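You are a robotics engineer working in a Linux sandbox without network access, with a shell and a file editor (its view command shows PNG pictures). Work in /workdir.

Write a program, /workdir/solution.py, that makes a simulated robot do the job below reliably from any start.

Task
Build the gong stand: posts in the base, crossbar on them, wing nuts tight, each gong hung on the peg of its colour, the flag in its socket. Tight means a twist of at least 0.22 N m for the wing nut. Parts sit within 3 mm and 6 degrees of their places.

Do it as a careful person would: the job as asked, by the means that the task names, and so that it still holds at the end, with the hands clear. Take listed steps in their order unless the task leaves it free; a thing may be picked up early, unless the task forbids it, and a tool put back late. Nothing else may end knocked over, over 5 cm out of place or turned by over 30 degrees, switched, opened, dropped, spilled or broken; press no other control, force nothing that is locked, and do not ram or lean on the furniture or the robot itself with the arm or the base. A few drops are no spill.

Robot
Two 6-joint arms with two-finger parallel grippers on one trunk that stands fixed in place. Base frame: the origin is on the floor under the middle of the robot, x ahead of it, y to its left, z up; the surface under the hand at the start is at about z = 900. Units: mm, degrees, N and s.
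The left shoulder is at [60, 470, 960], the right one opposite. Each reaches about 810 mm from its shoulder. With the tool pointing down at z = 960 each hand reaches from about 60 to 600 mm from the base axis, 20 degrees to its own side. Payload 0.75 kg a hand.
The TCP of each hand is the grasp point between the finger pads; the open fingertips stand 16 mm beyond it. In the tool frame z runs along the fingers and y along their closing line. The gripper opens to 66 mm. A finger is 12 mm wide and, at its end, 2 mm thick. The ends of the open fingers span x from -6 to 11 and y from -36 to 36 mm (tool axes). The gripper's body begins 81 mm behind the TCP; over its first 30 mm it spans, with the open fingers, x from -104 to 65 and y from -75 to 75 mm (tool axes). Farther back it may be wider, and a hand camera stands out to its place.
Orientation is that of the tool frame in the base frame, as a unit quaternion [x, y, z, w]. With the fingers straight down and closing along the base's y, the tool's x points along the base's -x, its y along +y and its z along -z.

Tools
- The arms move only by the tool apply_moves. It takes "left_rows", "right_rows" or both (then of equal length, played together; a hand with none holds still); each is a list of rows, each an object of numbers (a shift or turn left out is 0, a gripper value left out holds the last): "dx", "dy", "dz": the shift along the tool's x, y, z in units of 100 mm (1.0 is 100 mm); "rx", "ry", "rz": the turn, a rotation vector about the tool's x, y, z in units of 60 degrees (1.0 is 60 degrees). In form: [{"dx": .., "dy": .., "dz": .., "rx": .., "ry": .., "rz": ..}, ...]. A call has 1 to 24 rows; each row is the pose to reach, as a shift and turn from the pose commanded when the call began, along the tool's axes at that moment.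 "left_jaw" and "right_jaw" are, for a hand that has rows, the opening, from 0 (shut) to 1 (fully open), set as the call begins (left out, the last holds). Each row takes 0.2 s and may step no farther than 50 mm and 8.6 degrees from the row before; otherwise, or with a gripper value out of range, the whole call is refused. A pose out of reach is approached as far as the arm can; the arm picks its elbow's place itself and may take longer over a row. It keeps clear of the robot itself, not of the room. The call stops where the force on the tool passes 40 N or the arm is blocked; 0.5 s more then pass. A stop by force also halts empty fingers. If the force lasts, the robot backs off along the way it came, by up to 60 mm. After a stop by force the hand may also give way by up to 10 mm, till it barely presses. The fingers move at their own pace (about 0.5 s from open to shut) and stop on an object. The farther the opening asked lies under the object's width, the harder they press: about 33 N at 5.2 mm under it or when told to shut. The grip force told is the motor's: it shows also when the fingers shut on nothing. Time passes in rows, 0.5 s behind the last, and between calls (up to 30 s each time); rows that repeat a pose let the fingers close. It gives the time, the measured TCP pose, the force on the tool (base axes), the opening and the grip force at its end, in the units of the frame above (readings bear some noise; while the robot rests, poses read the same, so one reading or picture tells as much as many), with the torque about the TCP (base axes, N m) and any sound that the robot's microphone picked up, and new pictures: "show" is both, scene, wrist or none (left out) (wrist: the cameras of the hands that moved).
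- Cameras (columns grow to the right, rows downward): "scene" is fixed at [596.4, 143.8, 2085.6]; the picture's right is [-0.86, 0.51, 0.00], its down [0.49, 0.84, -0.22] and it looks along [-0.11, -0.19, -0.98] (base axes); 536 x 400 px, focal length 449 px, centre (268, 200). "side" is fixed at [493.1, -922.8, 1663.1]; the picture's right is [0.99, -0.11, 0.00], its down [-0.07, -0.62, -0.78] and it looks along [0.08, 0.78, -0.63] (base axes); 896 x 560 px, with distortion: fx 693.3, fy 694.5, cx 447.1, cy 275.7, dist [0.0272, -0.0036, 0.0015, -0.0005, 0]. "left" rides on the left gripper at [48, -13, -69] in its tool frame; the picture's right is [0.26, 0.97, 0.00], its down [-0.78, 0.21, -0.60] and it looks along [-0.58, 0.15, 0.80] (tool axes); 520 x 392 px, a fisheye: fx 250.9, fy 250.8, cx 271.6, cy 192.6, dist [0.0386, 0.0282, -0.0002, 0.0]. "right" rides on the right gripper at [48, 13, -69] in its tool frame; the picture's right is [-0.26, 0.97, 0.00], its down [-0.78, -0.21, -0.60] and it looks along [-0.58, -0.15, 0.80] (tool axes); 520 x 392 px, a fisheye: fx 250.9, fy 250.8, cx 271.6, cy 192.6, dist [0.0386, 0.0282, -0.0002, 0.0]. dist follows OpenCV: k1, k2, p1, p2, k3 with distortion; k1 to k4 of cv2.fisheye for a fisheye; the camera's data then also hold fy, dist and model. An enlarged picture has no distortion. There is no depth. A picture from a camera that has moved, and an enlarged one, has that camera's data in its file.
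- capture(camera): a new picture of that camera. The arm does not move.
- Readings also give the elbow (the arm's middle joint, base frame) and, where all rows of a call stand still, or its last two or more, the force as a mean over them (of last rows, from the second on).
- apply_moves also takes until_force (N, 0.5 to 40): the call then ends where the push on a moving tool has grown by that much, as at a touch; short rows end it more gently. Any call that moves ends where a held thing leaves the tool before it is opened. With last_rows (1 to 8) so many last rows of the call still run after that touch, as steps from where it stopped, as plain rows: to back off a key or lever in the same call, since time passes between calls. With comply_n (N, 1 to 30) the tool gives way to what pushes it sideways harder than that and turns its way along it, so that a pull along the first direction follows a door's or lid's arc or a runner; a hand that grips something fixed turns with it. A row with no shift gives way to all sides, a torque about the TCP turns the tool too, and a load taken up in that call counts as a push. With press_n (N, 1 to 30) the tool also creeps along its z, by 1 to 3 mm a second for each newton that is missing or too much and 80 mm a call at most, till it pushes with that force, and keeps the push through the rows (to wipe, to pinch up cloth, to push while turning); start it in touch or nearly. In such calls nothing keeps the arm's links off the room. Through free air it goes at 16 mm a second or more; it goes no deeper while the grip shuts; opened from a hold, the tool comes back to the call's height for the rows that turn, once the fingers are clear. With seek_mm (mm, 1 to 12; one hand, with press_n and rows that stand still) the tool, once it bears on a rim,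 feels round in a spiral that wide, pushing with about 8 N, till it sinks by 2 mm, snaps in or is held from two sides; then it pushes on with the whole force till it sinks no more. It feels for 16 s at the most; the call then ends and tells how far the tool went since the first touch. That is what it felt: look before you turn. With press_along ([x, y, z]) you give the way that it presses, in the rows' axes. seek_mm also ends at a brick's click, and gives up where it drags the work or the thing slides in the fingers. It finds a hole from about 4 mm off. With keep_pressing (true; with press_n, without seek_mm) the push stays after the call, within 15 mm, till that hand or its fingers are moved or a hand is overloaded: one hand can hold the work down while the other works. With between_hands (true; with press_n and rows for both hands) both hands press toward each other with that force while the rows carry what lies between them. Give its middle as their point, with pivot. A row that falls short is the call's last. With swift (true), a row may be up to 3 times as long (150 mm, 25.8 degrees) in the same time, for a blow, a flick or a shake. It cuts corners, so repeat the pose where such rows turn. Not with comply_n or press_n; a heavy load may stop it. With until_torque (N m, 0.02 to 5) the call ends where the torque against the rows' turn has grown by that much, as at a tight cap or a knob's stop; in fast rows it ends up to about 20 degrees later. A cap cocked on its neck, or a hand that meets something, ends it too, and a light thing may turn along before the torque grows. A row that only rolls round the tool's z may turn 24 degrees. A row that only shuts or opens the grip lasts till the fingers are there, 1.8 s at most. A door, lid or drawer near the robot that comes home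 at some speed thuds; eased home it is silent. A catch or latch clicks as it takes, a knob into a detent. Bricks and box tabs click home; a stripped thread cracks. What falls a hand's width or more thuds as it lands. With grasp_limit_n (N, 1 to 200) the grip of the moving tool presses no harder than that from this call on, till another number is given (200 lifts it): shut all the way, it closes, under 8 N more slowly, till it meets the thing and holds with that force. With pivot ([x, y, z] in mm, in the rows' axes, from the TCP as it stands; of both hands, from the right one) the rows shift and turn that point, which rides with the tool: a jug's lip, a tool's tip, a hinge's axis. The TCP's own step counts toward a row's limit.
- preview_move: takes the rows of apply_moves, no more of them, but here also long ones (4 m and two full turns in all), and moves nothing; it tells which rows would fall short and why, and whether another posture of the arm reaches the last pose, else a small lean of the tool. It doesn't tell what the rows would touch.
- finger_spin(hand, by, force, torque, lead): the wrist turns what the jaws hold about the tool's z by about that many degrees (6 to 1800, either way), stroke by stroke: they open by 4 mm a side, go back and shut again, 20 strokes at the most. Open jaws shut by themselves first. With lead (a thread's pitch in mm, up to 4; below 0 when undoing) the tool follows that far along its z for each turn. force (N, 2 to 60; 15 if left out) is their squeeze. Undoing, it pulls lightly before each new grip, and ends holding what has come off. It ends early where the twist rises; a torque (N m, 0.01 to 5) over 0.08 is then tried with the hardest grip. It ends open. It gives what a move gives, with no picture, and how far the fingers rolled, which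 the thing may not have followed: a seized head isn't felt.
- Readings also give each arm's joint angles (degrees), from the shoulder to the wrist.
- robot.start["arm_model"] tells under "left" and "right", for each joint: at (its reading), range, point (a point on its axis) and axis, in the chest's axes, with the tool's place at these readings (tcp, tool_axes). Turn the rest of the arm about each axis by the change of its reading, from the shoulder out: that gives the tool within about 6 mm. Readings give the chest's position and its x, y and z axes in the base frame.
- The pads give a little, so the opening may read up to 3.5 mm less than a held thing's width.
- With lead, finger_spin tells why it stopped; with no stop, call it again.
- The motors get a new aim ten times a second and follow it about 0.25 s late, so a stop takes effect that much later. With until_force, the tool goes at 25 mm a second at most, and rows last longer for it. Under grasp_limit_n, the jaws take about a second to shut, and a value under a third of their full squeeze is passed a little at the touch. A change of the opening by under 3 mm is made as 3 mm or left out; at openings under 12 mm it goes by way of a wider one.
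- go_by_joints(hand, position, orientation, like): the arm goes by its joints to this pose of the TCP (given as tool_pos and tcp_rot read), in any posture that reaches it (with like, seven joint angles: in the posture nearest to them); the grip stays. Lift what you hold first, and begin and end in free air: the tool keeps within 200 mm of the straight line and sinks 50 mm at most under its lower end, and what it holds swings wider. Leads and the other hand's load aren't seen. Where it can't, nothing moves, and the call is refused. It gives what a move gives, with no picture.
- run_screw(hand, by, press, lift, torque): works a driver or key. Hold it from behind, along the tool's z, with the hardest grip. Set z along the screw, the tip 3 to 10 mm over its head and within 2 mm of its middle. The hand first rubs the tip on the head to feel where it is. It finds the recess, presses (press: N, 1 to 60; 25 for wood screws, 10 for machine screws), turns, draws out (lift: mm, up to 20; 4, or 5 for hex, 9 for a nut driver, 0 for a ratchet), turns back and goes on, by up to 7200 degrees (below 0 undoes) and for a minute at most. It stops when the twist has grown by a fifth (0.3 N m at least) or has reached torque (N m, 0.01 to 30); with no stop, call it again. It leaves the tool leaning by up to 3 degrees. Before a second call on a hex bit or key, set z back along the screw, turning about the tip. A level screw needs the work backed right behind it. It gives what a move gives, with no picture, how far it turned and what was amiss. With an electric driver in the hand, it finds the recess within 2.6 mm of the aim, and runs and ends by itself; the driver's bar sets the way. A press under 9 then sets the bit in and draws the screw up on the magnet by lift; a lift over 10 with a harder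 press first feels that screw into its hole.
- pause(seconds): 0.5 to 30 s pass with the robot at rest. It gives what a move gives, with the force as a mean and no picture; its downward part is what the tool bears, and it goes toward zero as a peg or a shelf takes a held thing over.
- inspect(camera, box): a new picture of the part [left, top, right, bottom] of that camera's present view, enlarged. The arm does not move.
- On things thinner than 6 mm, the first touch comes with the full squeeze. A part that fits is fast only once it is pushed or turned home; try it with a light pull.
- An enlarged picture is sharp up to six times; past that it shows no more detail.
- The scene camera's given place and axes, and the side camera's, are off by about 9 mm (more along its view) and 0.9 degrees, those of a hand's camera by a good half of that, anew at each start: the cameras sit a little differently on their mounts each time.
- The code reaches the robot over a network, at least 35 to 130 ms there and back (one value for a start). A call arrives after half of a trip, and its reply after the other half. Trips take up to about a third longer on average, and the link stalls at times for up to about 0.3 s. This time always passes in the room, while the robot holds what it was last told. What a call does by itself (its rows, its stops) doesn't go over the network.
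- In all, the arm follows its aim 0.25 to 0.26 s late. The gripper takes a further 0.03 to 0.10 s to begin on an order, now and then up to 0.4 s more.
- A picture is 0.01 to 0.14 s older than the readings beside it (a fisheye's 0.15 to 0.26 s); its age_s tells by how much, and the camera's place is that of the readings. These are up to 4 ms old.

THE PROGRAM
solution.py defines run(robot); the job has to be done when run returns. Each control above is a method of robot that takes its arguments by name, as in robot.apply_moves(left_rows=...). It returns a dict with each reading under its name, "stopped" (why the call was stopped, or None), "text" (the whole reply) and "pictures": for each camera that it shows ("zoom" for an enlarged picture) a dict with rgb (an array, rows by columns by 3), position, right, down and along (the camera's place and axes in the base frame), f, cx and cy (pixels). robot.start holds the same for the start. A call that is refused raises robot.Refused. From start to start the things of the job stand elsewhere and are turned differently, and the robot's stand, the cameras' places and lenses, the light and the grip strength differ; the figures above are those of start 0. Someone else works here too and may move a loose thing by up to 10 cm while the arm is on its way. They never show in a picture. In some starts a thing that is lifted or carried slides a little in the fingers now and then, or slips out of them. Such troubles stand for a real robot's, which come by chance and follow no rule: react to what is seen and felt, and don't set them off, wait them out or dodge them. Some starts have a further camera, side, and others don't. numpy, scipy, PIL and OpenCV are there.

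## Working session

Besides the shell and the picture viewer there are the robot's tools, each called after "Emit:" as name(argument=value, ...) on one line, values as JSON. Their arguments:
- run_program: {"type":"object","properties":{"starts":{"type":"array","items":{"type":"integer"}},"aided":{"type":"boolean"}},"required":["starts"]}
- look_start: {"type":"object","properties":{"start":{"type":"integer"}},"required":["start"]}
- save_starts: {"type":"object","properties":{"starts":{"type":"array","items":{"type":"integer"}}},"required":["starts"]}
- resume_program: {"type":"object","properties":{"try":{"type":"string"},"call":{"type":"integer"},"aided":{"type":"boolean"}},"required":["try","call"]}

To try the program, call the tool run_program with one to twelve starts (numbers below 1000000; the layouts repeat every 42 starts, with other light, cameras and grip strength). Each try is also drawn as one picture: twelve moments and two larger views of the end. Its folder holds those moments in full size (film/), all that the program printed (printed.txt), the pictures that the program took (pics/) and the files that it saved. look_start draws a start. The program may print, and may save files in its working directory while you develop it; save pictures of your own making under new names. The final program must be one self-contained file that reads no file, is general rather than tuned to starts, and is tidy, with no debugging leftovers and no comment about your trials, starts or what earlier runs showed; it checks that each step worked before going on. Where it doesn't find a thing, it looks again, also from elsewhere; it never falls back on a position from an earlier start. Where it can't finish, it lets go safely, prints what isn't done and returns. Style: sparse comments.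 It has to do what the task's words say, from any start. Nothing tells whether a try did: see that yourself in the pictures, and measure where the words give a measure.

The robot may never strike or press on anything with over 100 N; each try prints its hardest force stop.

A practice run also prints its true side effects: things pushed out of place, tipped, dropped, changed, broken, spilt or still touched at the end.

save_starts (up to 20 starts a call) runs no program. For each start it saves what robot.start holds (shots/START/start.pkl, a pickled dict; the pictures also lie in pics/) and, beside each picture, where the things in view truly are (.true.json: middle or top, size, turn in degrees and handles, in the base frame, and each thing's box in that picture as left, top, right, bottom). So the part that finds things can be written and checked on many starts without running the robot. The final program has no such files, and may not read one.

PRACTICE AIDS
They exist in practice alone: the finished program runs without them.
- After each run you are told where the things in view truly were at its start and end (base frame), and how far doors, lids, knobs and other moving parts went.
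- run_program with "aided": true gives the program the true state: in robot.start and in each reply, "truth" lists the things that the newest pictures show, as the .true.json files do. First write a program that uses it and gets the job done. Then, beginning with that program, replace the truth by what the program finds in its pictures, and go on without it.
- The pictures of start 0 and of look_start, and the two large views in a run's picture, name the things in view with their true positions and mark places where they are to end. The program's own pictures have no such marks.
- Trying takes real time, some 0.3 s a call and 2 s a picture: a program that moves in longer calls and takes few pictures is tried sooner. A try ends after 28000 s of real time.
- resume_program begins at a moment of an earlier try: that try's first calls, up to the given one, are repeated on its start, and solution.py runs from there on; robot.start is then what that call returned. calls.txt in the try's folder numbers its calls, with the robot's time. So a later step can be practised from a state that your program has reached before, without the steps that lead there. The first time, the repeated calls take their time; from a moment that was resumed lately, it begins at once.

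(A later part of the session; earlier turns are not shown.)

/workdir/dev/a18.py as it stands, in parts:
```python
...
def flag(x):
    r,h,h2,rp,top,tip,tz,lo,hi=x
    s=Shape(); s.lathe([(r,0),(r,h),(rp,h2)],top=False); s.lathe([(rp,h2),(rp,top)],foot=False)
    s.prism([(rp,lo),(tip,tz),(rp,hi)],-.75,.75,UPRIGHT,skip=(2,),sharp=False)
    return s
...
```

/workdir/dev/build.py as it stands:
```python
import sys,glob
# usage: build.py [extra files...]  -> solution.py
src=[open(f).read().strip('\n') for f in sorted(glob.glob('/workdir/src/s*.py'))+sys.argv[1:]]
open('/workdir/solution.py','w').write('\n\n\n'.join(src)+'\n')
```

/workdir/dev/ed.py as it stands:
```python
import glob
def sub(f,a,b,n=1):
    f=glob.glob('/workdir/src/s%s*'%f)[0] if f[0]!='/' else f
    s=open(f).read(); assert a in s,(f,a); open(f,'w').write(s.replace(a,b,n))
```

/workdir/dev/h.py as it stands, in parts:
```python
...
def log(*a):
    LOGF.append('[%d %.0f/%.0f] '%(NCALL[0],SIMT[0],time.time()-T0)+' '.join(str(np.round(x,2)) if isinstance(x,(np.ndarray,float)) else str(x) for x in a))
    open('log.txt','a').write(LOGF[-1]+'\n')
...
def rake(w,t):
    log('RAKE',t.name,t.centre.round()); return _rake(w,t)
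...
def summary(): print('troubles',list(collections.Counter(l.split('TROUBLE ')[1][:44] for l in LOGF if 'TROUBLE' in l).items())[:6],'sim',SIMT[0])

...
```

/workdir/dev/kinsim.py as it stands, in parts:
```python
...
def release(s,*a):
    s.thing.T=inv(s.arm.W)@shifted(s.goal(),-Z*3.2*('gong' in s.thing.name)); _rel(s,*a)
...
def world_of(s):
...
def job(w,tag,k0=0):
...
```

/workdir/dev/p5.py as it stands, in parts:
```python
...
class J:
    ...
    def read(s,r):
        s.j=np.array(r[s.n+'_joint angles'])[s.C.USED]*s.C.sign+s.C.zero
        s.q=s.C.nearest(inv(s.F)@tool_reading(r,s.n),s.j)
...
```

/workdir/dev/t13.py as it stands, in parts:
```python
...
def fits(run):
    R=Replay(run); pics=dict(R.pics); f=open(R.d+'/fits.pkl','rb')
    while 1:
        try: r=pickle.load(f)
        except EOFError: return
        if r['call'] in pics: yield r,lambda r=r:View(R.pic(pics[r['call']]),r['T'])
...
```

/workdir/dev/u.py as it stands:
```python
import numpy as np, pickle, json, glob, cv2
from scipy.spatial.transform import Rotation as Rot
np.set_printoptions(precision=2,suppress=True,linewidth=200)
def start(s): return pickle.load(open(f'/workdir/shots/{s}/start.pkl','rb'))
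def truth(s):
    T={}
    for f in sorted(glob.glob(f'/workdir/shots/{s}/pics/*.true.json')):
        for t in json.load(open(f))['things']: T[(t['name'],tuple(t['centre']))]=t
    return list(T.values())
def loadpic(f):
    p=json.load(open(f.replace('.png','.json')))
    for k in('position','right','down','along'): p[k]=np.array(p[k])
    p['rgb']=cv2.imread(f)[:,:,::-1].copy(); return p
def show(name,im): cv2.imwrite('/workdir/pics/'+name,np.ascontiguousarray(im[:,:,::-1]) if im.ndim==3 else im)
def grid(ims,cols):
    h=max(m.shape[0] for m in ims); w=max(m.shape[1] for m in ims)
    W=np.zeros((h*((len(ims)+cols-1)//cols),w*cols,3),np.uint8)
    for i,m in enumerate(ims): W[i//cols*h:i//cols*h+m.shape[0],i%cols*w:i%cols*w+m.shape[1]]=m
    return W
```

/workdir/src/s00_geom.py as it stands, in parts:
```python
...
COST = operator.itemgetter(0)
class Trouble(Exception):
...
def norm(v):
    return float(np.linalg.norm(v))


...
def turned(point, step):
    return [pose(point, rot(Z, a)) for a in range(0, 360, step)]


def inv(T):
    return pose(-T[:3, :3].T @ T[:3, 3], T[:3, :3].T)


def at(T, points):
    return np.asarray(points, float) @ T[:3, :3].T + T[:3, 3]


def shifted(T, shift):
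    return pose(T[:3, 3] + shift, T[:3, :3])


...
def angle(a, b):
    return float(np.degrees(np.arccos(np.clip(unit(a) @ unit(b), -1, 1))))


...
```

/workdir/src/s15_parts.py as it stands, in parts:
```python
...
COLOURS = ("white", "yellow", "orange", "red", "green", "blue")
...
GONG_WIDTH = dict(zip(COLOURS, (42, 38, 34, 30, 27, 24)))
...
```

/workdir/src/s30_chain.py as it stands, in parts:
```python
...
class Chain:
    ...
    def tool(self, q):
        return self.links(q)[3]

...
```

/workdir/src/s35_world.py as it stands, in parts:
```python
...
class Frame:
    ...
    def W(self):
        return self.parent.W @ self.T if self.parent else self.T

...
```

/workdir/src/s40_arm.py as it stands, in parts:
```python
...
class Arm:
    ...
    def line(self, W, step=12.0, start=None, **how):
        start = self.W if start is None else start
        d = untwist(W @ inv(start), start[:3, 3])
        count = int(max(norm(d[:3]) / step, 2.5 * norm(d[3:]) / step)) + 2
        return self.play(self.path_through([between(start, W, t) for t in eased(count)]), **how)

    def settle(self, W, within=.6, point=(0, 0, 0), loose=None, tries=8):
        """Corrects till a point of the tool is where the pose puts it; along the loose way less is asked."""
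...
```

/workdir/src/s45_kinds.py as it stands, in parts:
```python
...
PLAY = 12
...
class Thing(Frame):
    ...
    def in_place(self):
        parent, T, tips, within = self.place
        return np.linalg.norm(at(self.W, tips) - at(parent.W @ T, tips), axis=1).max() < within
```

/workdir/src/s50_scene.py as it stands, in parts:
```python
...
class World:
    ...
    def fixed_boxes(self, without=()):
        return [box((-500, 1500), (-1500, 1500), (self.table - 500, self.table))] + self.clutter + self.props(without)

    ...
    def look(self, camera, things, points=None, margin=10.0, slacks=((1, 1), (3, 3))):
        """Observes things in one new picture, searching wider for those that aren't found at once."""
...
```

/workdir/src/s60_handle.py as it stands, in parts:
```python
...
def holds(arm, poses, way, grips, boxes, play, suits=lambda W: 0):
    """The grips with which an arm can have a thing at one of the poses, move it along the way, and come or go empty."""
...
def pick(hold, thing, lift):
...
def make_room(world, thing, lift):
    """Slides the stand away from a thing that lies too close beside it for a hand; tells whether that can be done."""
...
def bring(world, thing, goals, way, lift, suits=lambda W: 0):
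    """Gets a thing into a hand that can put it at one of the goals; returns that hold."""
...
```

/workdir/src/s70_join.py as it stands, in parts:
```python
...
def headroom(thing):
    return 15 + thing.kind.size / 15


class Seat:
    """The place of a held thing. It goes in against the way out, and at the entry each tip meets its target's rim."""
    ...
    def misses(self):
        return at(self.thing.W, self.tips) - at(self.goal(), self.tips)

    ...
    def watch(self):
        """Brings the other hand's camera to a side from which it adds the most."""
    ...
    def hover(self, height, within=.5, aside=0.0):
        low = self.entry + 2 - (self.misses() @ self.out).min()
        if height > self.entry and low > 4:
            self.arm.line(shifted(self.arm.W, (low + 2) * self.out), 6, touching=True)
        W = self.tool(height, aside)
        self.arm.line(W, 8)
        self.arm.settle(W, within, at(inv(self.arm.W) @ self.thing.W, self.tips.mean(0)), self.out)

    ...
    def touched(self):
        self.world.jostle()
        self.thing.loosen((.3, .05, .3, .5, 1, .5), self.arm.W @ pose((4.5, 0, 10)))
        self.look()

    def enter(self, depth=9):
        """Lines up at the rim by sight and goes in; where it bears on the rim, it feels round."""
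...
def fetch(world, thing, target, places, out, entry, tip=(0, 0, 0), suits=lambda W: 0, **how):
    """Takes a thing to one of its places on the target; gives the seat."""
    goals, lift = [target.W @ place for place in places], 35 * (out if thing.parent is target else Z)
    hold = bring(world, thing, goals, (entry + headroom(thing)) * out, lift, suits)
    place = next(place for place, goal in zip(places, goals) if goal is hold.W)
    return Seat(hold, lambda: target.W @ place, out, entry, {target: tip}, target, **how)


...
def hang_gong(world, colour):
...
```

```bash
cd /workdir; cat src/s15_parts.py | head -75; cat > dev/offs.py <<'E'
import numpy as np,sys
# run: base(x,y,yaw) bar(x,y,yaw) gongs w,y,o,r,g,b (x,y,z) flag(x,y,z,yaw)
D={38:((481,-33,94),(468,-34,-86),[(449,67,1003),(453,20,1005),(456,-23,1007),(458,-63,1009),(461,-101,1011),(464,-138,1012)]),
39:((424,-21,-87),(411,-21,-88),[(394,80,1003),(397,33,1005),(399,-9,1007),(399,-49,1009),(402,-87,1011),(405,-124,1012)]),
40:((443,-72,-93),(430,-72,-93),[(424,31,1003),(422,-16,1005),(419,-59,1007),(415,-99,1009),(414,-137,1011),(413,-174,1012)]),
41:((491,-23,-96),(477,-22,-96),[(476,81,1003),(471,34,1005),(467,-9,1007),(463,-48,1009),(459,-86,1011),(455,-123,1012)]),
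72:((472,42,-88),(460,42,-88),[(445,143,1003),(446,96,1005),(447,53,1007),(449,13,1009),(450,-25,1011),(451,-62,1012)]),
75:((476,-65,-74),(463,-69,-74),[(423,26,1003),(432,-21,1006),(449,-60,1007),(459,-99,1009),(471,-135,1011),(481,-171,1012)]),
76:((454,-95,-71),(441,-100,-71),[(397,-7,1003),(412,-51,1005),(427,-92,1007),(439,-130,1009),(453,-166,1011),(464,-201,1012)]),
77:((475,-56,-77),(462,-59,-77),[(428,38,1003),(437,-8,1005),(448,-50,1007),(457,-89,1009),(466,-126,1011),(475,-162,1012)]),
288:((493,-42,-80),(480,-44,-80),[(451,54,1003),(460,8,1005),(467,-34,1007),(475,-74,1009),(479,-111,1011),(486,-148,1012)]),
79:((418,-142,-75),(406,-146,-76),[(369,-50,1003),(380,-96,1005),(391,-137,1007),(402,-176,1009),(410,-213,1011),(420,-248,1012)]),
151:((452,-83,-77),(439,-87,-78),[(406,10,1003),(414,-36,1005),(425,-78,1007),(434,-116,1009),(442,-154,1011),(449,-190,1012)]),
171:((495,-33,-84),(482,-34,-83),[(458,66,1003),(463,19,1005),(468,-23,1007),(473,-63,1009),(478,-100,1011),(482,-137,1012)]),
180:((443,14,-89),(430,15,-89),[(417,116,1003),(418,69,1005),(418,26,1007),(419,-14,1009),(420,-52,1011),(421,-89,1012)]),
187:((471,-86,-69),(458,-92,-69),[(411,0,1003),(427,-45,1005),(442,-85,1007),(458,-122,1009),(472,-157,1011),(484,-192,1012)]),
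191:((502,22,-97),(489,24,-97),[(490,126,1003),(484,80,1005),(479,37,1007),(474,-2,1009),(469,-40,1011),(464,-77,1012)]),
200:((492,-37,-79),(479,-38,-79),[(447,59,1003),(456,13,1005),(465,-29,1007),(473,-68,1009),(480,-106,1011),(487,-142,1012)])}
for s,(b,c,g) in D.items():
    a=np.radians(c[2]); R=np.array([[np.cos(a),np.sin(a)],[-np.sin(a),np.cos(a)]])
    p=(np.array(g)[:,:2]-c[:2])@R.T
    print(s,'bar',(R@(np.subtract(c[:2],b[:2]))+(0,13)).round(1),'along peg',(p[:,1]+12).round(1),'x',p[:,0].round())
E
python3 dev/offs.py
```

```text
# ---------------------------------------------------------------- the parts

COLOURS = ("white", "yellow", "orange", "red", "green", "blue")
TINTS = np.array([(.56, .57, .6), (.72, .66, .21), (.83, .49, .25), (.88, .32, .35), (.38, .79, .49), (.27, .45, .85)])
WOOD = (.72, .56, .41)
GONG_WIDTH = dict(zip(COLOURS, (42, 38, 34, 30, 27, 24)))
PEGS = (-102, -55, -12, 28, 66, 103)
GONG_SLOTS = [pose((x, y, 5)) for x in (-58, 0, 58) for y in (-38, 38)]
SPAN = 135
SHOULDER = 112
UPRIGHT = pose(R=rot(X, 90))


def base_shape():
    s = Shape()
    s.block(299.4, 79.6, 0, 7.4, shade=-1, trim=4, sharp=False)
    for x in (-SPAN, SPAN):
        s.block(27.4, 27.4, 7.4, 33.8, x, trim=2)
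        s.square_hole(16.7, np.array([x, 0, 34]))
    return s


def bar_shape():
    s = Shape()
    s.block(299.6, 17.8, 0, 13.7, shade=-1, trim=2)
    for x in (-SPAN, SPAN):
        s.round_hole(3.6, 14, pose((x, 0, 0)))
        s.round_hole(3.6, 0, pose((x, 0, 0)), -1)
    s.lathe([(7.9, 14), (7.9, 27.3)])
    s.round_hole(4.4, 27.3)
    for x in PEGS:
        T = pose((x, -9, 7), rot(X, 90))
        s.lathe([(6.5, 0), (6.5, 11)], T)
        s.lathe([(2.5, 11), (2.5, 20.5)], T, foot=False, top=False)
        s.lathe([(4, 21), (1.5, 26)], T)
    return s


def post_shape():
    s = Shape()
    s.block(16, 16, 2, 112)
    s.lathe([(3, 112), (3, 137), (2, 138)])
    return s


def gong_shape(colour):
    s, w = Shape(), GONG_WIDTH[colour] / 2
    top = 2 * w + 33
    s.prism([(-w, 0), (w, 0), (w, 2 * w), (9.9, 2 * w), (9.9, top), (-9.9, top), (-9.9, 2 * w), (-w, 2 * w)],
            -2, 2, UPRIGHT, trim=1.5, sharp=False, solid=False)
    s.solid(box_points((-w, w), (-2, 2), (0, 2 * w)))
    s.solid(box_points((-10, 10), (-2, 2), (0, top)))
    for face in (-1, 1):
        s.round_hole(5.75, 2 * face, pose((0, 0, top - 17), rot(X, 90)), face, 0)
    return s


def nut_shape():
    s = Shape()
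    s.lathe([(8.5, .2), (8.5, 11.8)])
    s.round_hole(3.3, 11.4)
    s.round_hole(3.3, .6, facing=-1)
    for turn in (0, 180):
        s.prism([(8, 2.9), (15.8, 8.1), (17.8, 20.6), (12.5, 22.7), (8, 12.5)], -1.95, 1.95,
                pose(R=rot(Z, turn)) @ UPRIGHT, trim=1, skip=(4,), sharp=False)
    return s


def flag_shape():
    s = Shape()
    s.lathe([(2.5, 0), (4, 2), (4, 14)], top=False)
    s.lathe([(6, 14), (6, 40.2), (2, 44)], top=False)
    s.lathe([(2, 44), (2, 75)], foot=False)
    s.prism([(2, 50), (36.2, 62), (2, 74.4)], -.75, .75, UPRIGHT, skip=(2,), sharp=False)
    return s
38 bar [ 0.1 -0. ] along peg [0.1 0.8 0.8 0.  0.3 0.8] x [-102.  -55.  -12.   28.   66.  103.]
39 bar [-0.5  0. ] along peg [-1.5 -0.1  0.4 -1.   0.7  2.4] x [-102.  -54.  -12.   28.   66.  103.]
40 bar [0.7 0. ] along peg [ 0.6  1.1  0.3 -1.6 -0.6  0.4] x [-103.  -56.  -12.   28.   66.  103.]
41 bar [ 0.5 -1. ] along peg [0.2 0.2 0.7 0.8 0.8 0.7] x [-102.  -55.  -12.   27.   66.  103.]
72 bar [-0.4  1. ] along peg [ 0.5 -0.1 -0.6 -0.  -0.3 -0.6] x [-101.  -54.  -11.   29.   67.  104.]
75 bar [ 0.3 -0.6] along peg [-0.3 -4.6  1.  -0.1  1.5  1.2] x [-102.  -55.  -13.   28.   66.  103.]
76 bar [ 0.5 -0.9] along peg [0.7 0.5 1.4 0.3 1.9 0.9] x [-102.  -56.  -12.   28.   66.  103.]
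77 bar [-0.  -0.3] along peg [ 0.7 -0.9  0.4  0.4  0.8  1.5] x [-102.  -55.  -12.   28.   66.  103.]
288 bar [-0.3 -0.1] along peg [ 0.5  1.3  0.9  1.9 -0.6 -0.2] x [-102.  -55.  -12.   29.   66.  103.]
79 bar [1.  0.4] along peg [-0.7 -1.1 -0.4  0.9 -0.3  0.9] x [-102.  -55.  -12.   28.   66.  102.]
151 bar [ 1.2 -0.5] along peg [-0.1 -1.9  0.2  1.1  1.   0.4] x [-102.  -55.  -12.   27.   66.  103.]
171 bar [-0.6 -0. ] along peg [ 0.4 -0.4 -0.6 -0.5 -0.  -0.6] x [-102.  -55.  -13.   28.   65.  102.]
180 bar [-1.2  0. ] along peg [0.8 0.9 0.2 0.5 0.8 1.2] x [-101.  -54.  -11.   29.   67.  104.]
187 bar [ 0.9 -1.3] along peg [ 1.1 -0.1 -0.4  1.2  1.8  0.4] x [-103.  -55.  -12.   28.   66.  103.]
191 bar [-0.4 -0.1] along peg [ 0.6  0.2  0.5  0.3 -0.1 -0.5] x [-101.  -55.  -12.   28.   66.  103.]
200 bar [-1.5  0. ] along peg [-0.9 -0.8 -0.   0.4  0.   0. ] x [-101.  -54.  -12.   28.   67.  104.]
```

```bash
cd /workdir/dev; export PYTHONPATH=.:$PYTHONPATH; python3 - <<'E'
import glob,os,cv2,numpy as np,json
d='/workdir/runs/051_start75'
fs=sorted(glob.glob(d+'/pics/*.png'),key=lambda f:int(os.path.basename(f).split('_')[0]))
print(len(fs),[os.path.basename(f) for f in fs[-3:]])
# pictures with much yellow near the centre
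out=[]
for f in fs:
    im=cv2.imread(f); h=cv2.cvtColor(im,cv2.COLOR_BGR2HSV); H,W=h.shape[:2]; c=h[H//2-70:H//2+70,W//2-70:W//2+70]
    y=((c[...,0]>20)&(c[...,0]<33)&(c[...,1]>150)&(c[...,2]>60)).mean()
    if y>.08: out.append(os.path.basename(f)[:-4])
print(out)
E
head -3 ../runs/051_start75/calls.txt
```

```text
299 ['1059_zoom.png', '1068_zoom.png', '1070_zoom.png']
['977_zoom', '979_zoom', '985_zoom', '992_zoom', '994_zoom', '997_zoom', '998_zoom', '1004_zoom', '1005_zoom', '1017_zoom', '1018_zoom', '1068_zoom']
1 2.1 s go_by_joints
2 3.0 s go_by_joints
3 8.4 s apply_moves
```

```bash
cd /workdir/dev; export PYTHONPATH=.:$PYTHONPATH; python3 - <<'E'
import glob,os,cv2,numpy as np
d='/workdir/runs/051_start75'
fs=sorted(glob.glob(d+'/pics/*.png'),key=lambda f:int(os.path.basename(f).split('_')[0]))
fs=[f for f in fs if 990<=int(os.path.basename(f).split('_')[0])<=1019]+fs[-2:]
ims=[]
for f in fs[-12:]:
    im=cv2.resize(cv2.imread(f),(400,400)); cv2.putText(im,os.path.basename(f)[:-4],(4,20),0,.7,(0,255,255),2); ims.append(im)
while len(ims)%4: ims.append(0*ims[0])
cv2.imwrite('m.png',np.vstack([np.hstack(ims[i:i+4]) for i in range(0,len(ims),4)])); print(len(fs))
E
```

```text
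11
```

View /workdir/dev/m.png

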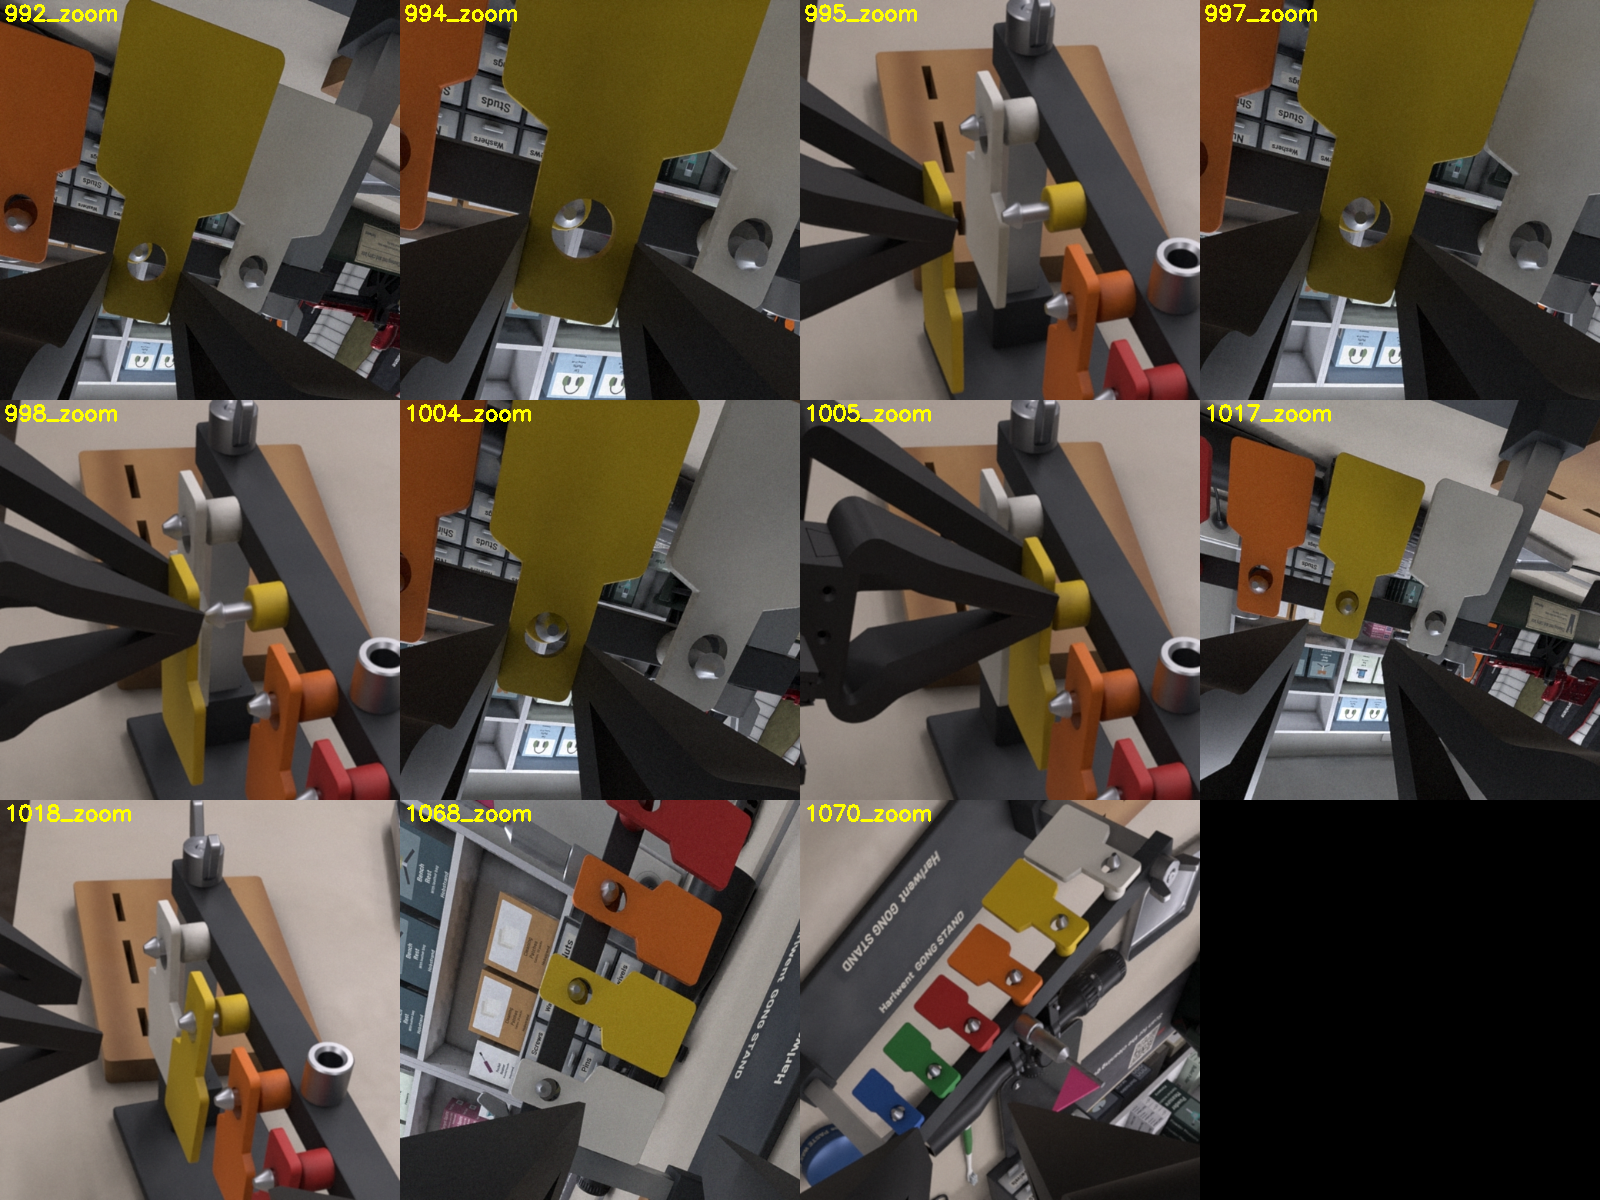

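```bash
cd /workdir; awk '/STEP 8 /{f=1} /STEP 9 /{f=0} f' runs/046_start149/log.txt | cut -c1-200; sed -n 1003,1020p runs/051_start75/calls.txt | tr '\n' ';'; cat src/s35_world.py | sed -n 1,124p
```

```text
[678 1206/1480] STEP 8 the white gong on its peg
[678 1206/1480] plan 0.5s white gong ('left', 7.6, array([ 0. ,  0.5, -0.9]), array([ 0., -2., 80.])) ('left', 4.2, array([ 0. ,  0.5, -0.9]), array([ 0., -2., 80.]))
[684 1224/1492]   fit left white_gong q 0.73 sup 84 [ 0.3  0.1 -0.4 -0.1  0.1 -0.1] sd [2.7 2.6 2.1 3.  3.2 3.2]
[686 1225/1493]   fit left white_gong q 0.73 sup 82 [ 0.9 -0.2 -1.3  0.  -0.1  0. ] sd [1.2 1.  1.1 1.  1.3 1.4]
[688 1229/1496] closed left white gong 19.2 20
[690 1231/1498]   fit left white_gong q 0.74 sup 101 [ 0.4 -0.   0.9 -0.2 -0.3 -0. ] sd [3.1 1.5 2.2 2.2 4.3 2.3]
[690 1231/1499] plan 0.4s white gong ('left', 0.0, array([-0. ,  0.5, -0.9]), array([ 0., -1., 80.])) ('left', 3.6, array([-0. ,  0.5, -0.9]), array([ 0., -1., 80.]))
[692 1236/1505]   fit left white_gong q 0.79 sup 109 [-0.  -0.   0.1 -0.  -0.1  0. ] sd [2.9 1.1 2.2 1.3 3.8 1.5]
[693 1241/1510] seat watch  [-32.    4.3  -0.6] [-0.8  1.8 -0.5] doubt 0.9
[694 1241/1511]   fit left crossbar q 0.65 sup 47 [-0.6 -0.3  0.9  0.   0.4 -0.3] sd [1.4 1.3 1.3 1.  1.1 1. ]
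[694 1241/1511]   fit left white_gong q 0.73 sup 74 [ 0.1 -0.  -0.1 -0.1  0.3 -0.2] sd [1.3 1.  1.2 1.  1.1 1.3]
[695 1241/1512]   fit right crossbar q 0.68 sup 124 [-0.3 -0.9  0.3 -0.1  0.3 -0.2] sd [1.4 1.2 1.3 1.  1.1 1. ]
[695 1241/1512]   fit right white_gong q 0.76 sup 51 [ 0.   0.2 -0.6  0.1  0.3  0.5] sd [1.4 1.2 1.2 1.1 1.1 1.3]
[696 1243/1514] seat hover (18, 1.5) [-18.6   1.5  -0.4] [-1.8  1.7 -1.5] doubt 0.4
[697 1243/1514]   fit left crossbar q 0.68 sup 23 [-0.1 -0.   0.3 -0.  -0.2 -0.1] sd [1.1 1.  1.1 1.  1.1 1. ]
[697 1243/1515]   fit left white_gong q 0.79 sup 108 [-0.  -0.   0.   0.  -0.1 -0. ] sd [1.1 1.  1.1 1.  1.  1.2]
[698 1243/1516]   fit right crossbar q 0.66 sup 119 [-0.2 -1.1  0.6 -0.1  0.1 -0.1] sd [1.  1.2 1.1 1.  1.1 1. ]
[698 1243/1516]   fit right white_gong q 0.72 sup 45 [ 0.5 -0.2 -0.2  0.  -0.3 -0.5] sd [1.  1.2 1.1 1.1 1.  1.1]
[701 1247/1518] seat hover (14.5,) [-14.    1.5   0.3] [ 0.7 -0.8 -0.7] doubt 0.3
[703 1249/1520]   fit left crossbar q 0.56 sup 32 [ 0.4  0.1  0.1  0.2 -0.3  0.4] sd [1.3 1.2 1.1 1.  1.1 1.1]
[703 1249/1520]   fit left white_gong q 0.82 sup 110 [-0.  0.  0. -0. -0. -0.] sd [1.3 1.1 1.1 1.2 1.6 1.3]
[704 1249/1521]   fit right crossbar q 0.67 sup 111 [-0.8 -1.4  0.2 -0.5  0.3 -0. ] sd [1.1 1.2 1.1 1.  1.1 1. ]
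[704 1249/1521]   fit right white_gong q 0.71 sup 31 [ 0.4 -0.2 -0.1  0.   0.1  0.2] sd [1.1 1.2 1.1 1.1 1.1 1.2]
[704 1249/1521] seat touched  [-0.8  0.  -1.1] [-1.7  2.  -1.3] doubt 0.3
[705 1250/1522] seat hover (0, 0.7, array([-0. , -0. , -3.2])) [ 0.2 -0.1 -3.8] [-0.2 -0.9  0.9] doubt 0.3
[708 1254/1525]   fit left crossbar q 0.72 sup 209 [-0.2  0.5  0.2 -0.  -0.4  0. ] sd [1.3 1.2 1.1 1.  1.1 1.1]
[708 1254/1526]   fit left white_gong q 0.73 sup 65 [-0.4  0.3  0.4  0.9  0.  -0.1] sd [2.1 1.7 1.2 3.8 3.8 6.2]
[709 1254/1527]   fit right crossbar q 0.60 sup 210 [ 0.3 -0.1 -0.2 -0.   0.7 -0.1] sd [1.1 1.2 1.1 1.  1.1 1. ]
[709 1254/1527]   fit right white_gong q 0.68 sup 47 [-0.3  0.2  0.2  0.  -0.  -0.7] sd [1.3 1.2 1.2 1.2 1.2 2. ]
[709 1254/1527] seat release  [-0.2 -0.1 -3.6] [ 0.3 -0.9 -0.6] doubt 0.4
[709 1254/1527] CHECKPOINT 9 call 709 rss 417
1003 1773.8 s apply_moves;1004 1783.6 s apply_moves;1005 1785.0 s go_by_joints;1006 1788.4 s apply_moves;1007 1788.5 s inspect;1008 1793.2 s apply_moves;1009 1793.4 s inspect;1010 1798.9 s apply_moves;1011 1800.2 s go_by_joints;1012 1805.7 s apply_moves;1013 1809.7 s apply_moves;# ---------------------------------------------------------------- what is known of the world

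def carry(T, pivot):
    """Turns a twist in T's own axes into one in the world's axes about the pivot."""
    R = T[:3, :3]
    return np.block([[R, np.radians(skew(T[:3, 3] - pivot) @ R)], [0 * R, R]])


class Beliefs:
    """A Kalman filter over the errors of all frames: cameras, arms and things."""

    def __init__(self):
        self.frames, self.cov = [], np.zeros((0, 0))

    def saved(self):
        return self.cov.copy(), [dict(vars(frame_)) for frame_ in self.frames]

    def restore(self, saved):
        self.cov = saved[0].copy()
        for frame_, state in zip(self.frames, saved[1]):
            vars(frame_).update(state)

    def effect(self, a, b, pivot):
        return a.effect(pivot) - (b.effect(pivot) if b else 0)

    def spread(self, a, b, pivot):
        H = self.effect(a, b, pivot)
        return H @ self.cov @ H.T

    def doubt(self, a, b, pivot, ignore=0 * Z):
        """The largest spread of a point of a against b, and its way; one way may be left out."""
        across = np.eye(3) - np.outer(ignore, ignore)
        sizes, axes = np.linalg.eigh(across @ self.spread(a, b, pivot)[:3, :3] @ across)
        return float(np.sqrt(sizes[-1])), axes[:, -1]

    def learn(self, a, b, pivot, rows, values, noise, gate=np.inf):
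        """Takes in that rows times a's twist against b equals the values, unless that is too much of a surprise."""
        H = rows @ self.effect(a, b, pivot)
        link = self.cov @ H.T
        weigh = np.linalg.inv(H @ link + noise)
        if values @ weigh @ values > gate:
            return False
        self.cov = self.cov - link @ weigh @ link.T
        self.cov = (self.cov + self.cov.T) / 2
        errors = link @ weigh @ values
        for frame_ in self.frames:
            frame_.nudge(errors[frame_.slot])
        return True

    def tell(self, a, b, W, sigmas, gate=np.inf):
        """Takes in that a lies at W against b, to within sigmas along and about W's axes."""
        rows = np.linalg.inv(carry(W, W[:3, 3]))
        return self.learn(a, b, W[:3, 3], rows, rows @ untwist(W @ inv(a.W), W[:3, 3]),
                          np.diag(np.square(sigmas)), gate)


class Frame:
    def __init__(self, beliefs, T, sigmas, parent=None):
        self.beliefs, self.T, self.parent = beliefs, T, parent
        self.slot = slice(len(beliefs.cov), len(beliefs.cov) + 6)
        beliefs.cov = np.pad(beliefs.cov, (0, 6))
        beliefs.cov[self.slot, self.slot] = np.diag(np.square(sigmas))
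        beliefs.frames.append(self)

    @property
    def W(self):
        return self.parent.W @ self.T if self.parent else self.T

    def own_effect(self, pivot):
        return carry(self.W, pivot)

    def effect(self, pivot):
        H = self.parent.effect(pivot) if self.parent else np.zeros((6, len(self.beliefs.cov)))
        H[:, self.slot] += self.own_effect(pivot)
        return H

    def nudge(self, d):
        self.T = self.T @ twist(d, 0 * Z)

    def fade(self, keep):
        self.beliefs.cov[self.slot] *= keep
        self.beliefs.cov[:, self.slot] *= keep

    def loosen(self, sigmas, about=None):
        """Adds doubt along and about the axes of a world pose, or the frame's own."""
        about = self.W if about is None else about
        A = np.linalg.solve(carry(self.W, about[:3, 3]), carry(about, about[:3, 3]))
        self.beliefs.cov[self.slot, self.slot] += (A * np.square(sigmas)) @ A.T

    def attach(self, parent):
        W, A = self.W, np.eye(len(self.beliefs.cov))
        A[self.slot] = np.linalg.solve(carry(W, W[:3, 3]), self.beliefs.effect(self, parent, W[:3, 3]))
        self.beliefs.cov = A @ self.beliefs.cov @ A.T
        self.parent, self.T = parent, inv(parent.W) @ W if parent else W

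    def put(self, W, sigmas, parent=None, about=None):
        self.parent, self.T = parent, inv(parent.W) @ W if parent else W
        self.fade(0)
        self.loosen(sigmas, about)

    def rides_on(self, other):
        return self is other or (self.parent is not None and self.parent.rides_on(other))


class Marker:
    """A pose that is fixed on a frame."""

    def __init__(self, on, T):
        self.W, self.effect = on.W @ T, on.effect


class Joints(Frame):
    """The pose that the joint readings give, with the errors of their zeros."""

    def __init__(self, beliefs, chain, parent):
        super().__init__(beliefs, np.eye(4), (1, 1, 1, 2.5, 2.5, 2.5), parent)
        self.chain, self.read, self.offset = chain, np.zeros(6), np.zeros(6)

    def own_effect(self, pivot):
        return carry(self.W, pivot) @ self.chain.jacobian(self.read + self.offset)

    def nudge(self, d):
        self.offset = self.offset + d
        self.T = self.chain.tool(self.read + self.offset)
```

```bash
cd /workdir; cat > dev/g1.py <<'E'
import glob,re,numpy as np,sys
R=[]
for f in sorted(glob.glob('/workdir/runs/'+(sys.argv[1] if len(sys.argv)>1 else '0[34]?')+'_start*/log.txt')):
    L=open(f).read().split('\n'); gong=False
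    def vec(l): return [np.array(x.split(),float) for x in re.findall(r'\[([-\d. ]+)\]',l[l.index('seat'):].split('))')[-1])]
    t=h=None; fits=[]
    for l in L:
        if 'STEP' in l: gong='gong' in l; name=l.split('the ')[-1][:6]; t=h=None
        if not gong: continue
        n=int(l[1:].split()[0]) if l.startswith('[') else 0
        if 'seat touched' in l: t=(n,*vec(l))
        if 'seat hover (0,' in l: h=(n,*vec(l)); fits=[]
        if '  fit' in l and 'gong' in l: fits.append(float(l.split(' q ')[1].split()[0]))
        if 'seat release' in l and t and h: R.append((f.split('/')[3],name,h[0]-t[0],t[1],h[1],vec(l)[0],h[2],float(l.split('doubt')[1]),fits))
print(len(R)); A=np.array([[r[3][0],r[4][0],r[5][0],r[5][0]-r[4][0],r[5][2],r[7]] for r in R])
print('touched, hover, release, diff, z, doubt: mean',A.mean(0).round(2),'sd',A.std(0).round(2)); print(np.percentile(A,[0,1,5,50,95,99,100],axis=0).round(1))
print('settle calls',np.bincount([r[2] for r in R]))
for r in R:
    if abs(r[5][0])>1.9 or r[5][2]>-2: print(*r)
E
python3 dev/g1.py | cut -c1-200 | head -50
```

```text
583
touched, hover, release, diff, z, doubt: mean [-0.73  0.14  0.04 -0.1  -3.09  0.32] sd [0.97 0.57 0.6  0.32 0.15 0.05]
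[[-8.4 -1.8 -2.8 -2.8 -3.6  0.3]
 [-3.3 -1.2 -1.6 -0.9 -3.5  0.3]
 [-2.1 -0.8 -1.  -0.6 -3.3  0.3]
 [-0.6  0.1  0.1 -0.1 -3.1  0.3]
 [ 0.5  1.   1.   0.4 -2.9  0.4]
 [ 1.   1.6  1.5  0.6 -2.8  0.5]
 [ 2.6  2.1  2.1  1.2 -2.3  0.7]]
settle calls [  0 107 190 117  77  38  23  14   5  12]
030_start20 red go 4 [-0.9  0.  -0.3] [ 1.9 -0.  -3.5] [ 2.  -0.2 -3.4] [ 0.6 -1.9  2.2] 0.5 [0.71, 0.85, 0.66, 0.64, 0.64, 0.71, 0.67, 0.75, 0.74, 0.84, 0.78, 0.77]
033_start43 green  2 [-3.8 -0.6 -0.8] [ 0.   0.3 -3.2] [-2.8 -0.  -2.8] [ 1.9 -4.7  0.4] 0.3 [0.76, 0.79, 0.86, 0.85, 0.84, 0.8, 0.85, 0.79, 0.82, 0.82, 0.76, 0.73]
038_start67 yellow 9 [-7.5 -3.7  0.8] [ 1.8  1.7 -3.4] [ 2.1  1.6 -3.2] [-1.   4.1  0.7] 0.3 [0.68, 0.77, 0.82, 0.79, 0.77, 0.8, 0.79, 0.82, 0.82, 0.85, 0.85, 0.8, 0.84, 0.78, 0.83, 0.77]
```

```bash
cd /workdir/dev; export OMP_NUM_THREADS=1 OPENBLAS_NUM_THREADS=1 PYTHONPATH=.:$PYTHONPATH; grep -n "def angle\|def turned" -A4 ../src/s00_geom.py; python3 - <<'E'
from ed import sub
sub('45','''        return np.linalg.norm(at(self.W, tips) - at(parent.W @ T, tips), axis=1).max() < within''',
'''        return np.linalg.norm((at(inv(parent.W) @ self.W, tips) - at(T, tips)) / within, axis=1).max() < 1''')
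sub('60','''def check_held(arm):''','''def pick_anyhow(world, thing, lift, play):
    """Takes a thing up in the easiest grip, whatever is to follow; gives that hold, or None."""
    boxes = world.fixed_boxes([thing])
    hold = min((h for arm in world.arms for h in holds(arm, [thing.W], lift, thing.grips, boxes, play)),
               key=COST, default=None)
    if hold:
        pick(hold, thing, lift)
    return hold


def check_held(arm):''')
sub('60','''    if thing.parent is None and thing.studied:
        boxes = world.fixed_boxes([thing])
        found = [h for arm in world.arms for h in holds(arm, [thing.W], lift, thing.grips, boxes, PLAY / 2)]
        if found:
            pick(min(found, key=COST), thing, lift)
        elif not rake(world, thing) and not make_room(world, thing, lift):
            raise Trouble("no hand gets at the %s" % thing.name)
''','''    if thing.parent is None and thing.studied and not (
            pick_anyhow(world, thing, lift, PLAY / 2) or rake(world, thing) or make_room(world, thing, lift)):
        raise Trouble("no hand gets at the %s" % thing.name)
''')
sub('70','''    def hover(self, height, within=.5, aside=0.0):''','''    def hover(self, height, within=.5):''')
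sub('70','''        W = self.tool(height, aside)
        self.arm.line(W, 8)
        self.arm.settle(W, within, at(inv(self.arm.W) @ self.thing.W, self.tips.mean(0)), self.out)
''','''        self.steady(self.tool(height), within, loose=self.out)

    def steady(self, W, within, **how):
        self.arm.line(W, 8)
        self.arm.settle(W, within, at(inv(self.arm.W) @ self.thing.W, self.tips.mean(0)), **how)
''')
sub('70','''def fetch(world, thing, target, places, out, entry, tip=(0, 0, 0), suits=lambda W: 0, **how):
    """Takes a thing to one of its places on the target; gives the seat."""
    goals, lift = [target.W @ place for place in places], 35 * (out if thing.parent is target else Z)
    hold = bring(world, thing, goals, (entry + headroom(thing)) * out, lift, suits)
    place = next(place for place, goal in zip(places, goals) if goal is hold.W)
    return Seat(hold, lambda: target.W @ place, out, entry, {target: tip}, target, **how)
''','''def fetch(world, thing, target, places, entry, suits=lambda W: 0, **how):
    """Takes a thing up for one of its upright places on the target; gives the seat."""
    goals = [target.W @ place for place in places]
    hold = bring(world, thing, goals, (entry + headroom(thing)) * Z, 35 * Z, suits)
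    place = next(place for place, goal in zip(places, goals) if goal is hold.W)
    return Seat(hold, lambda: target.W @ place, Z, entry, {target: 0 * Z}, target, **how)
''')
sub('70','turned((x, 0, 8), 90), Z, 26)','turned((x, 0, 8), 90), 26)')
sub('70','turned(132 * Z, 15), Z, 6, sinks','turned(132 * Z, 15), 6, sinks')
sub('70','''    seat = fetch(world, world.flag, bar, turned(14 * Z, 30), Z, 13.5,
                 suits=lambda W: 60 * (angle(W[:3, 0], bar.W[:3, 0]) > 10))''','''    seat = fetch(world, world.flag, bar, turned(14 * Z, 30), 13.5, lambda W: 60 * (angle(W[:3, 0], bar.W[:3, 0]) > 10))''')
sub('70','''    bar, gong, hole = world.bar, world.gongs[colour], GONG_WIDTH[colour] + 16
    places = turned((world.pegs[colour], -25, 7 - hole), 180)
    seat = fetch(world, gong, bar, places, -bar.W[:3, 1], 12, hole * Z, sinks=3.2)
    seat.enter(12)
    seat.hover(0, .7, -3.2 * Z)
    seat.release((.5, 1, .5, 3, 3, 5))
''','''    """Threads a gong on its peg; one that hangs there off its mark is only gripped and set right."""
    bar, gong, hole = world.bar, world.gongs[colour], GONG_WIDTH[colour] + 16
    places, out, hangs = turned((world.pegs[colour], -25, 7 - hole), 180), -bar.W[:3, 1], gong.parent is bar
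    hold = (pick_anyhow(world, gong, 2 * Z, PLAY) or pick_anyhow(world, gong, 2 * Z, PLAY / 2) if hangs else
            bring(world, gong, [bar.W @ place for place in places], (12 + headroom(gong)) * out, 35 * Z))
    if not hold:
        raise Trouble("no hand gets at the %s" % gong.name)
    place = min(places, key=lambda place: angle((bar.W @ place)[:3, 1], hold.W[:3, 1]))
    seat = Seat(hold, lambda: bar.W @ place, out, 12, {bar: hole * Z}, bar, sinks=3.2, within=(4, 2.4, 4))
    if hangs:
        seat.watch()
        seat.look()
        hold.arm.line(seat.tool(0), 5, touching=True)
        seat.touched()
    else:
        seat.enter(12)
    # It is let go just short of bearing on the peg, so that the arm has no load to spring from.
    seat.steady(seat.tool(-.6, -2.3 * Z), .9, tries=4)
    seat.release((.5, 2, .5, 3, 3, 5))
''')
E
python3 build.py; python3 lint.py | head -4; grep -n "release\|hover" kinsim.py h.py m1.py | cut -c1-200; cat m1.py
```

```text
72:def turned(point, step):
73-    return [pose(point, rot(Z, a)) for a in range(0, 360, step)]
74-
75-
76-def inv(T):
--
110:def angle(a, b):
111-    return float(np.degrees(np.arccos(np.clip(unit(a) @ unit(b), -1, 1))))
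112-
113-
114-def frame(z, y):
unused []
undefined set()
lines 3039 long []
over120 0
kinsim.py:29:_rel=Seat.release
kinsim.py:30:def release(s,*a):
kinsim.py:34:Seat.release=release
h.py:102:        elif owner is Seat: log('seat',name,a[1:] if name=='hover' else '',a[0].misses().ravel().round(1),a[0].arm.wrench[:3],'doubt %.1f'%max(a[0].doubts(),key=COST)[0])
h.py:112:for _n in ('hover','touched','release','watch','probe'): _wrap(_n,Seat)
_run=run
@guarded
def run(robot):
    _run(robot); summary()
```

```bash
cd /workdir/dev; export OMP_NUM_THREADS=1 OPENBLAS_NUM_THREADS=1 PYTHONPATH=.:$PYTHONPATH; sed -n 60,90p kinsim.py | cut -c1-220; cat tl.py | cut -c1-200; cat off.py | cut -c1-200 | head -20
```

```text
    global TRIES; TRIES=3; ORDER.clear(); LINES.clear(); failed=False
    try: build(w,stages_of(w))
    except Exception as e: failed=True; checkpoint(w,'%s_fail'%tag); LINES.append('TROUBLE '+repr(e))
    for l in LINES:
        if l.startswith('STEP'): out.append(l.split()[1])
        for key,c in (('pass_to','h'),('put_down','r'),('draw_near','d'),('RAKE','k')):
            if l.startswith(key): out[-1]+=c
        if l.startswith('TROUBLE'): out[-1]+='['+l[16:230 if 'BUG' in l else 70]+']'
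    if failed: out.append('FAIL')
    print(tag,' '.join(o for o in out if not o.isdigit()),'| cpu %.0f move %.0f base %.0f %.0f'%(time.time()-t0,ROWS[0]*.2,norm((w.base.W-b0)[:3,3]),angle(w.base.W[:3,0],b0[:3,0])),flush=True)
if __name__=='__main__':
    for s in sys.argv[1:]:
        job(ck(s,'0') if '_' in s else world_of(int(s)),s)
exec(open('/workdir/dev/off.py').read())
from u import show,grid
def overlay(clues,W):
    ims=[]
    for c in clues:
        v=c.whole; im=v.rgb.copy(); k=1
        m=v.pixels(c.spot).round().astype(int); h=int(75*v.scale(c.spot)); im=cv2.getRectSubPix(im,(2*h,2*h),tuple(map(float,m))); k=300/(2*h); im=cv2.resize(im,(300,300),interpolation=cv2.INTER_CUBIC
        for p in Outline(v,[(c.kind.shape,W)],c.screens,c.spot).uv: cv2.circle(im,tuple(int(x*16) for x in (p-m+h)*k),12,(0,255,0),-1,cv2.LINE_AA,4)
        ims.append(im)
    return ims
def crop(p,spot,h=95):
    v=View(p); m=v.pixels(spot).round().astype(int); p=dict(p); p['rgb']=cv2.getRectSubPix(p['rgb'],(2*h+1,2*h+1),tuple(map(float,m))); p['cx']+=h-m[0]; p['cy']+=h-m[1]; return View(p)
def survey_of(w,run,n):
    global top_view
    p=pickle.load(open('/workdir/runs/%s/top%04d.pkl'%(run,n),'rb'))
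    for a in w.arms: a.joints.read=np.array([25.0*a.side,-14,96,0,95,0]); a.joints.nudge(0)
    top_view=lambda *a:View(p); return Survey(w)
import sys; sys.path.insert(0,'/workdir/dev'); exec(open('/workdir/dev/lib.py').read())
import os; os.makedirs('/tmp/off',exist_ok=True); os.chdir('/tmp/off')
exec(open('/workdir/dev/h.py').read())
def ck(run,tag): return restore(None,glob.glob('/workdir/runs/%s*/ck_%s.pkl'%(run,tag))[0])[0]
def log(*a): print(*[np.round(x,2) if isinstance(x,(np.ndarray,float)) else x for x in a])
```

```bash
cd /workdir/dev; export OMP_NUM_THREADS=1 OPENBLAS_NUM_THREADS=1 PYTHONPATH=.:$PYTHONPATH; python3 build.py; ls -la lib.py | cut -c24-; cat > k2.py <<'E'
# kinsim: whole job, then every gong is set right on its peg
exec(open('/workdir/dev/kinsim.py').read().split("if __name__")[0])
for s in sys.argv[1:]:
    w=world_of(int(s)); job(w,s); out=[]
    for c,g in w.gongs.items():
        g.T=shifted(g.T,np.array([0,-4.8,1.5])); g.mounted=g.in_place(); m=g.mounted
        try: hang_gong(w,c); a=[a for a in w.arms if a.grip and norm(a.W[:3,3]-g.centre)<110]; out.append('%s:%s>%s %s'%(c[0],int(m),int(g.mounted),[(x.name[0],int(x.grip.cost)) for x in a]))
        except Trouble as t: out.append(str(t))
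    print(*out,flush=True)
E
(timeout 560 python3 k2.py 3 7 12 > /tmp/ka.txt 2>&1 &  timeout 560 python3 k2.py 23 25 16 > /tmp/kb.txt 2>&1; wait); cat /tmp/ka.txt /tmp/kb.txt | cut -c1-300
```

```text
t 1208 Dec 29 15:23 lib.py
3 2h 5d 7h 9h 11h | cpu 65 move 760 base 24 10
w:0>1 [('l', 0)] y:0>1 [('l', 0)] o:0>1 [('r', 0)] r:0>1 [('r', 0)] g:0>1 [('r', 0)] b:0>1 [('r', 0)]
7 0h 2h 3r 5d 6d 7h 11h | cpu 73 move 812 base 42 2
w:0>1 [('l', 0)] y:0>1 [('l', 0)] o:0>1 [('l', 0)] r:0>1 [('l', 0)] g:0>1 [('r', 0)] b:0>1 [('r', 0)]
12 3r 7h | cpu 86 move 661 base 0 0
w:0>1 [('l', 0)] y:0>1 [('l', 0)] o:0>1 [('l', 0)] r:0>1 [('l', 0)] g:0>1 [('l', 0)] b:0>1 [('r', 0)]
23 0h 2h 3r | cpu 65 move 652 base 0 0
w:0>1 [('l', 0)] y:0>1 [('l', 0)] o:0>1 [('l', 0)] r:0>1 [('l', 0)] g:0>1 [('l', 0)] b:0>1 [('r', 0)]
25 2h 5d 7h 9h 10h 11h 12h | cpu 70 move 744 base 47 20
w:0>1 [('r', 0)] y:0>1 [('r', 0)] o:0>1 [('r', 0)] r:0>1 [('r', 0)] g:0>1 [('r', 0)] b:0>1 [('r', 0)]
16 0h 2h 3r 6d | cpu 66 move 661 base 24 10
w:0>1 [('l', 0)] y:0>1 [('l', 0)] o:0>1 [('l', 0)] r:0>1 [('l', 0)] g:0>1 [('l', 0)] b:0>1 [('l', 0), ('r', 0)]
```

```bash
cd /workdir/dev; export OMP_NUM_THREADS=1 OPENBLAS_NUM_THREADS=1 PYTHONPATH=.:$PYTHONPATH; cat > m3.py <<'E'
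_steady=Seat.steady; MIS=dict(zip(COLOURS,DR.permutation([4.8,5.8,3.2,-3.4,0,0])))
def steady(s,W,within,**how):
    if 'tries' in how:
        h=MIS.pop(s.thing.name.split()[0],0)
        if h: log('MISPLACE',h); s.arm.line(s.tool(h),5); W=s.tool(h,-Z*(1.0 if h>4 else 2.3))
    _steady(s,W,within,**how)
    if 'tries' in how: log('steady',(s.misses()[0]@s.world.bar.W[:3,:3]).round(1),s.arm.wrench[:3])
Seat.steady=steady
_inp=Thing.in_place
def in_place(s):
    r=_inp(s); parent,T,tips,_=s.place
    if 'gong' in s.name: log('inplace',s.name,r,(at(inv(parent.W)@s.W,tips)-at(T,tips))[0].round(1),sys._getframe(1).f_code.co_name)
    return r
Thing.in_place=in_place
_run=run
@guarded
def run(robot):
    _run(robot); summary()
E
python3 build.py h.py m3.py; cp -r ../src ../src_bak_053
```

```text
(no output)
```

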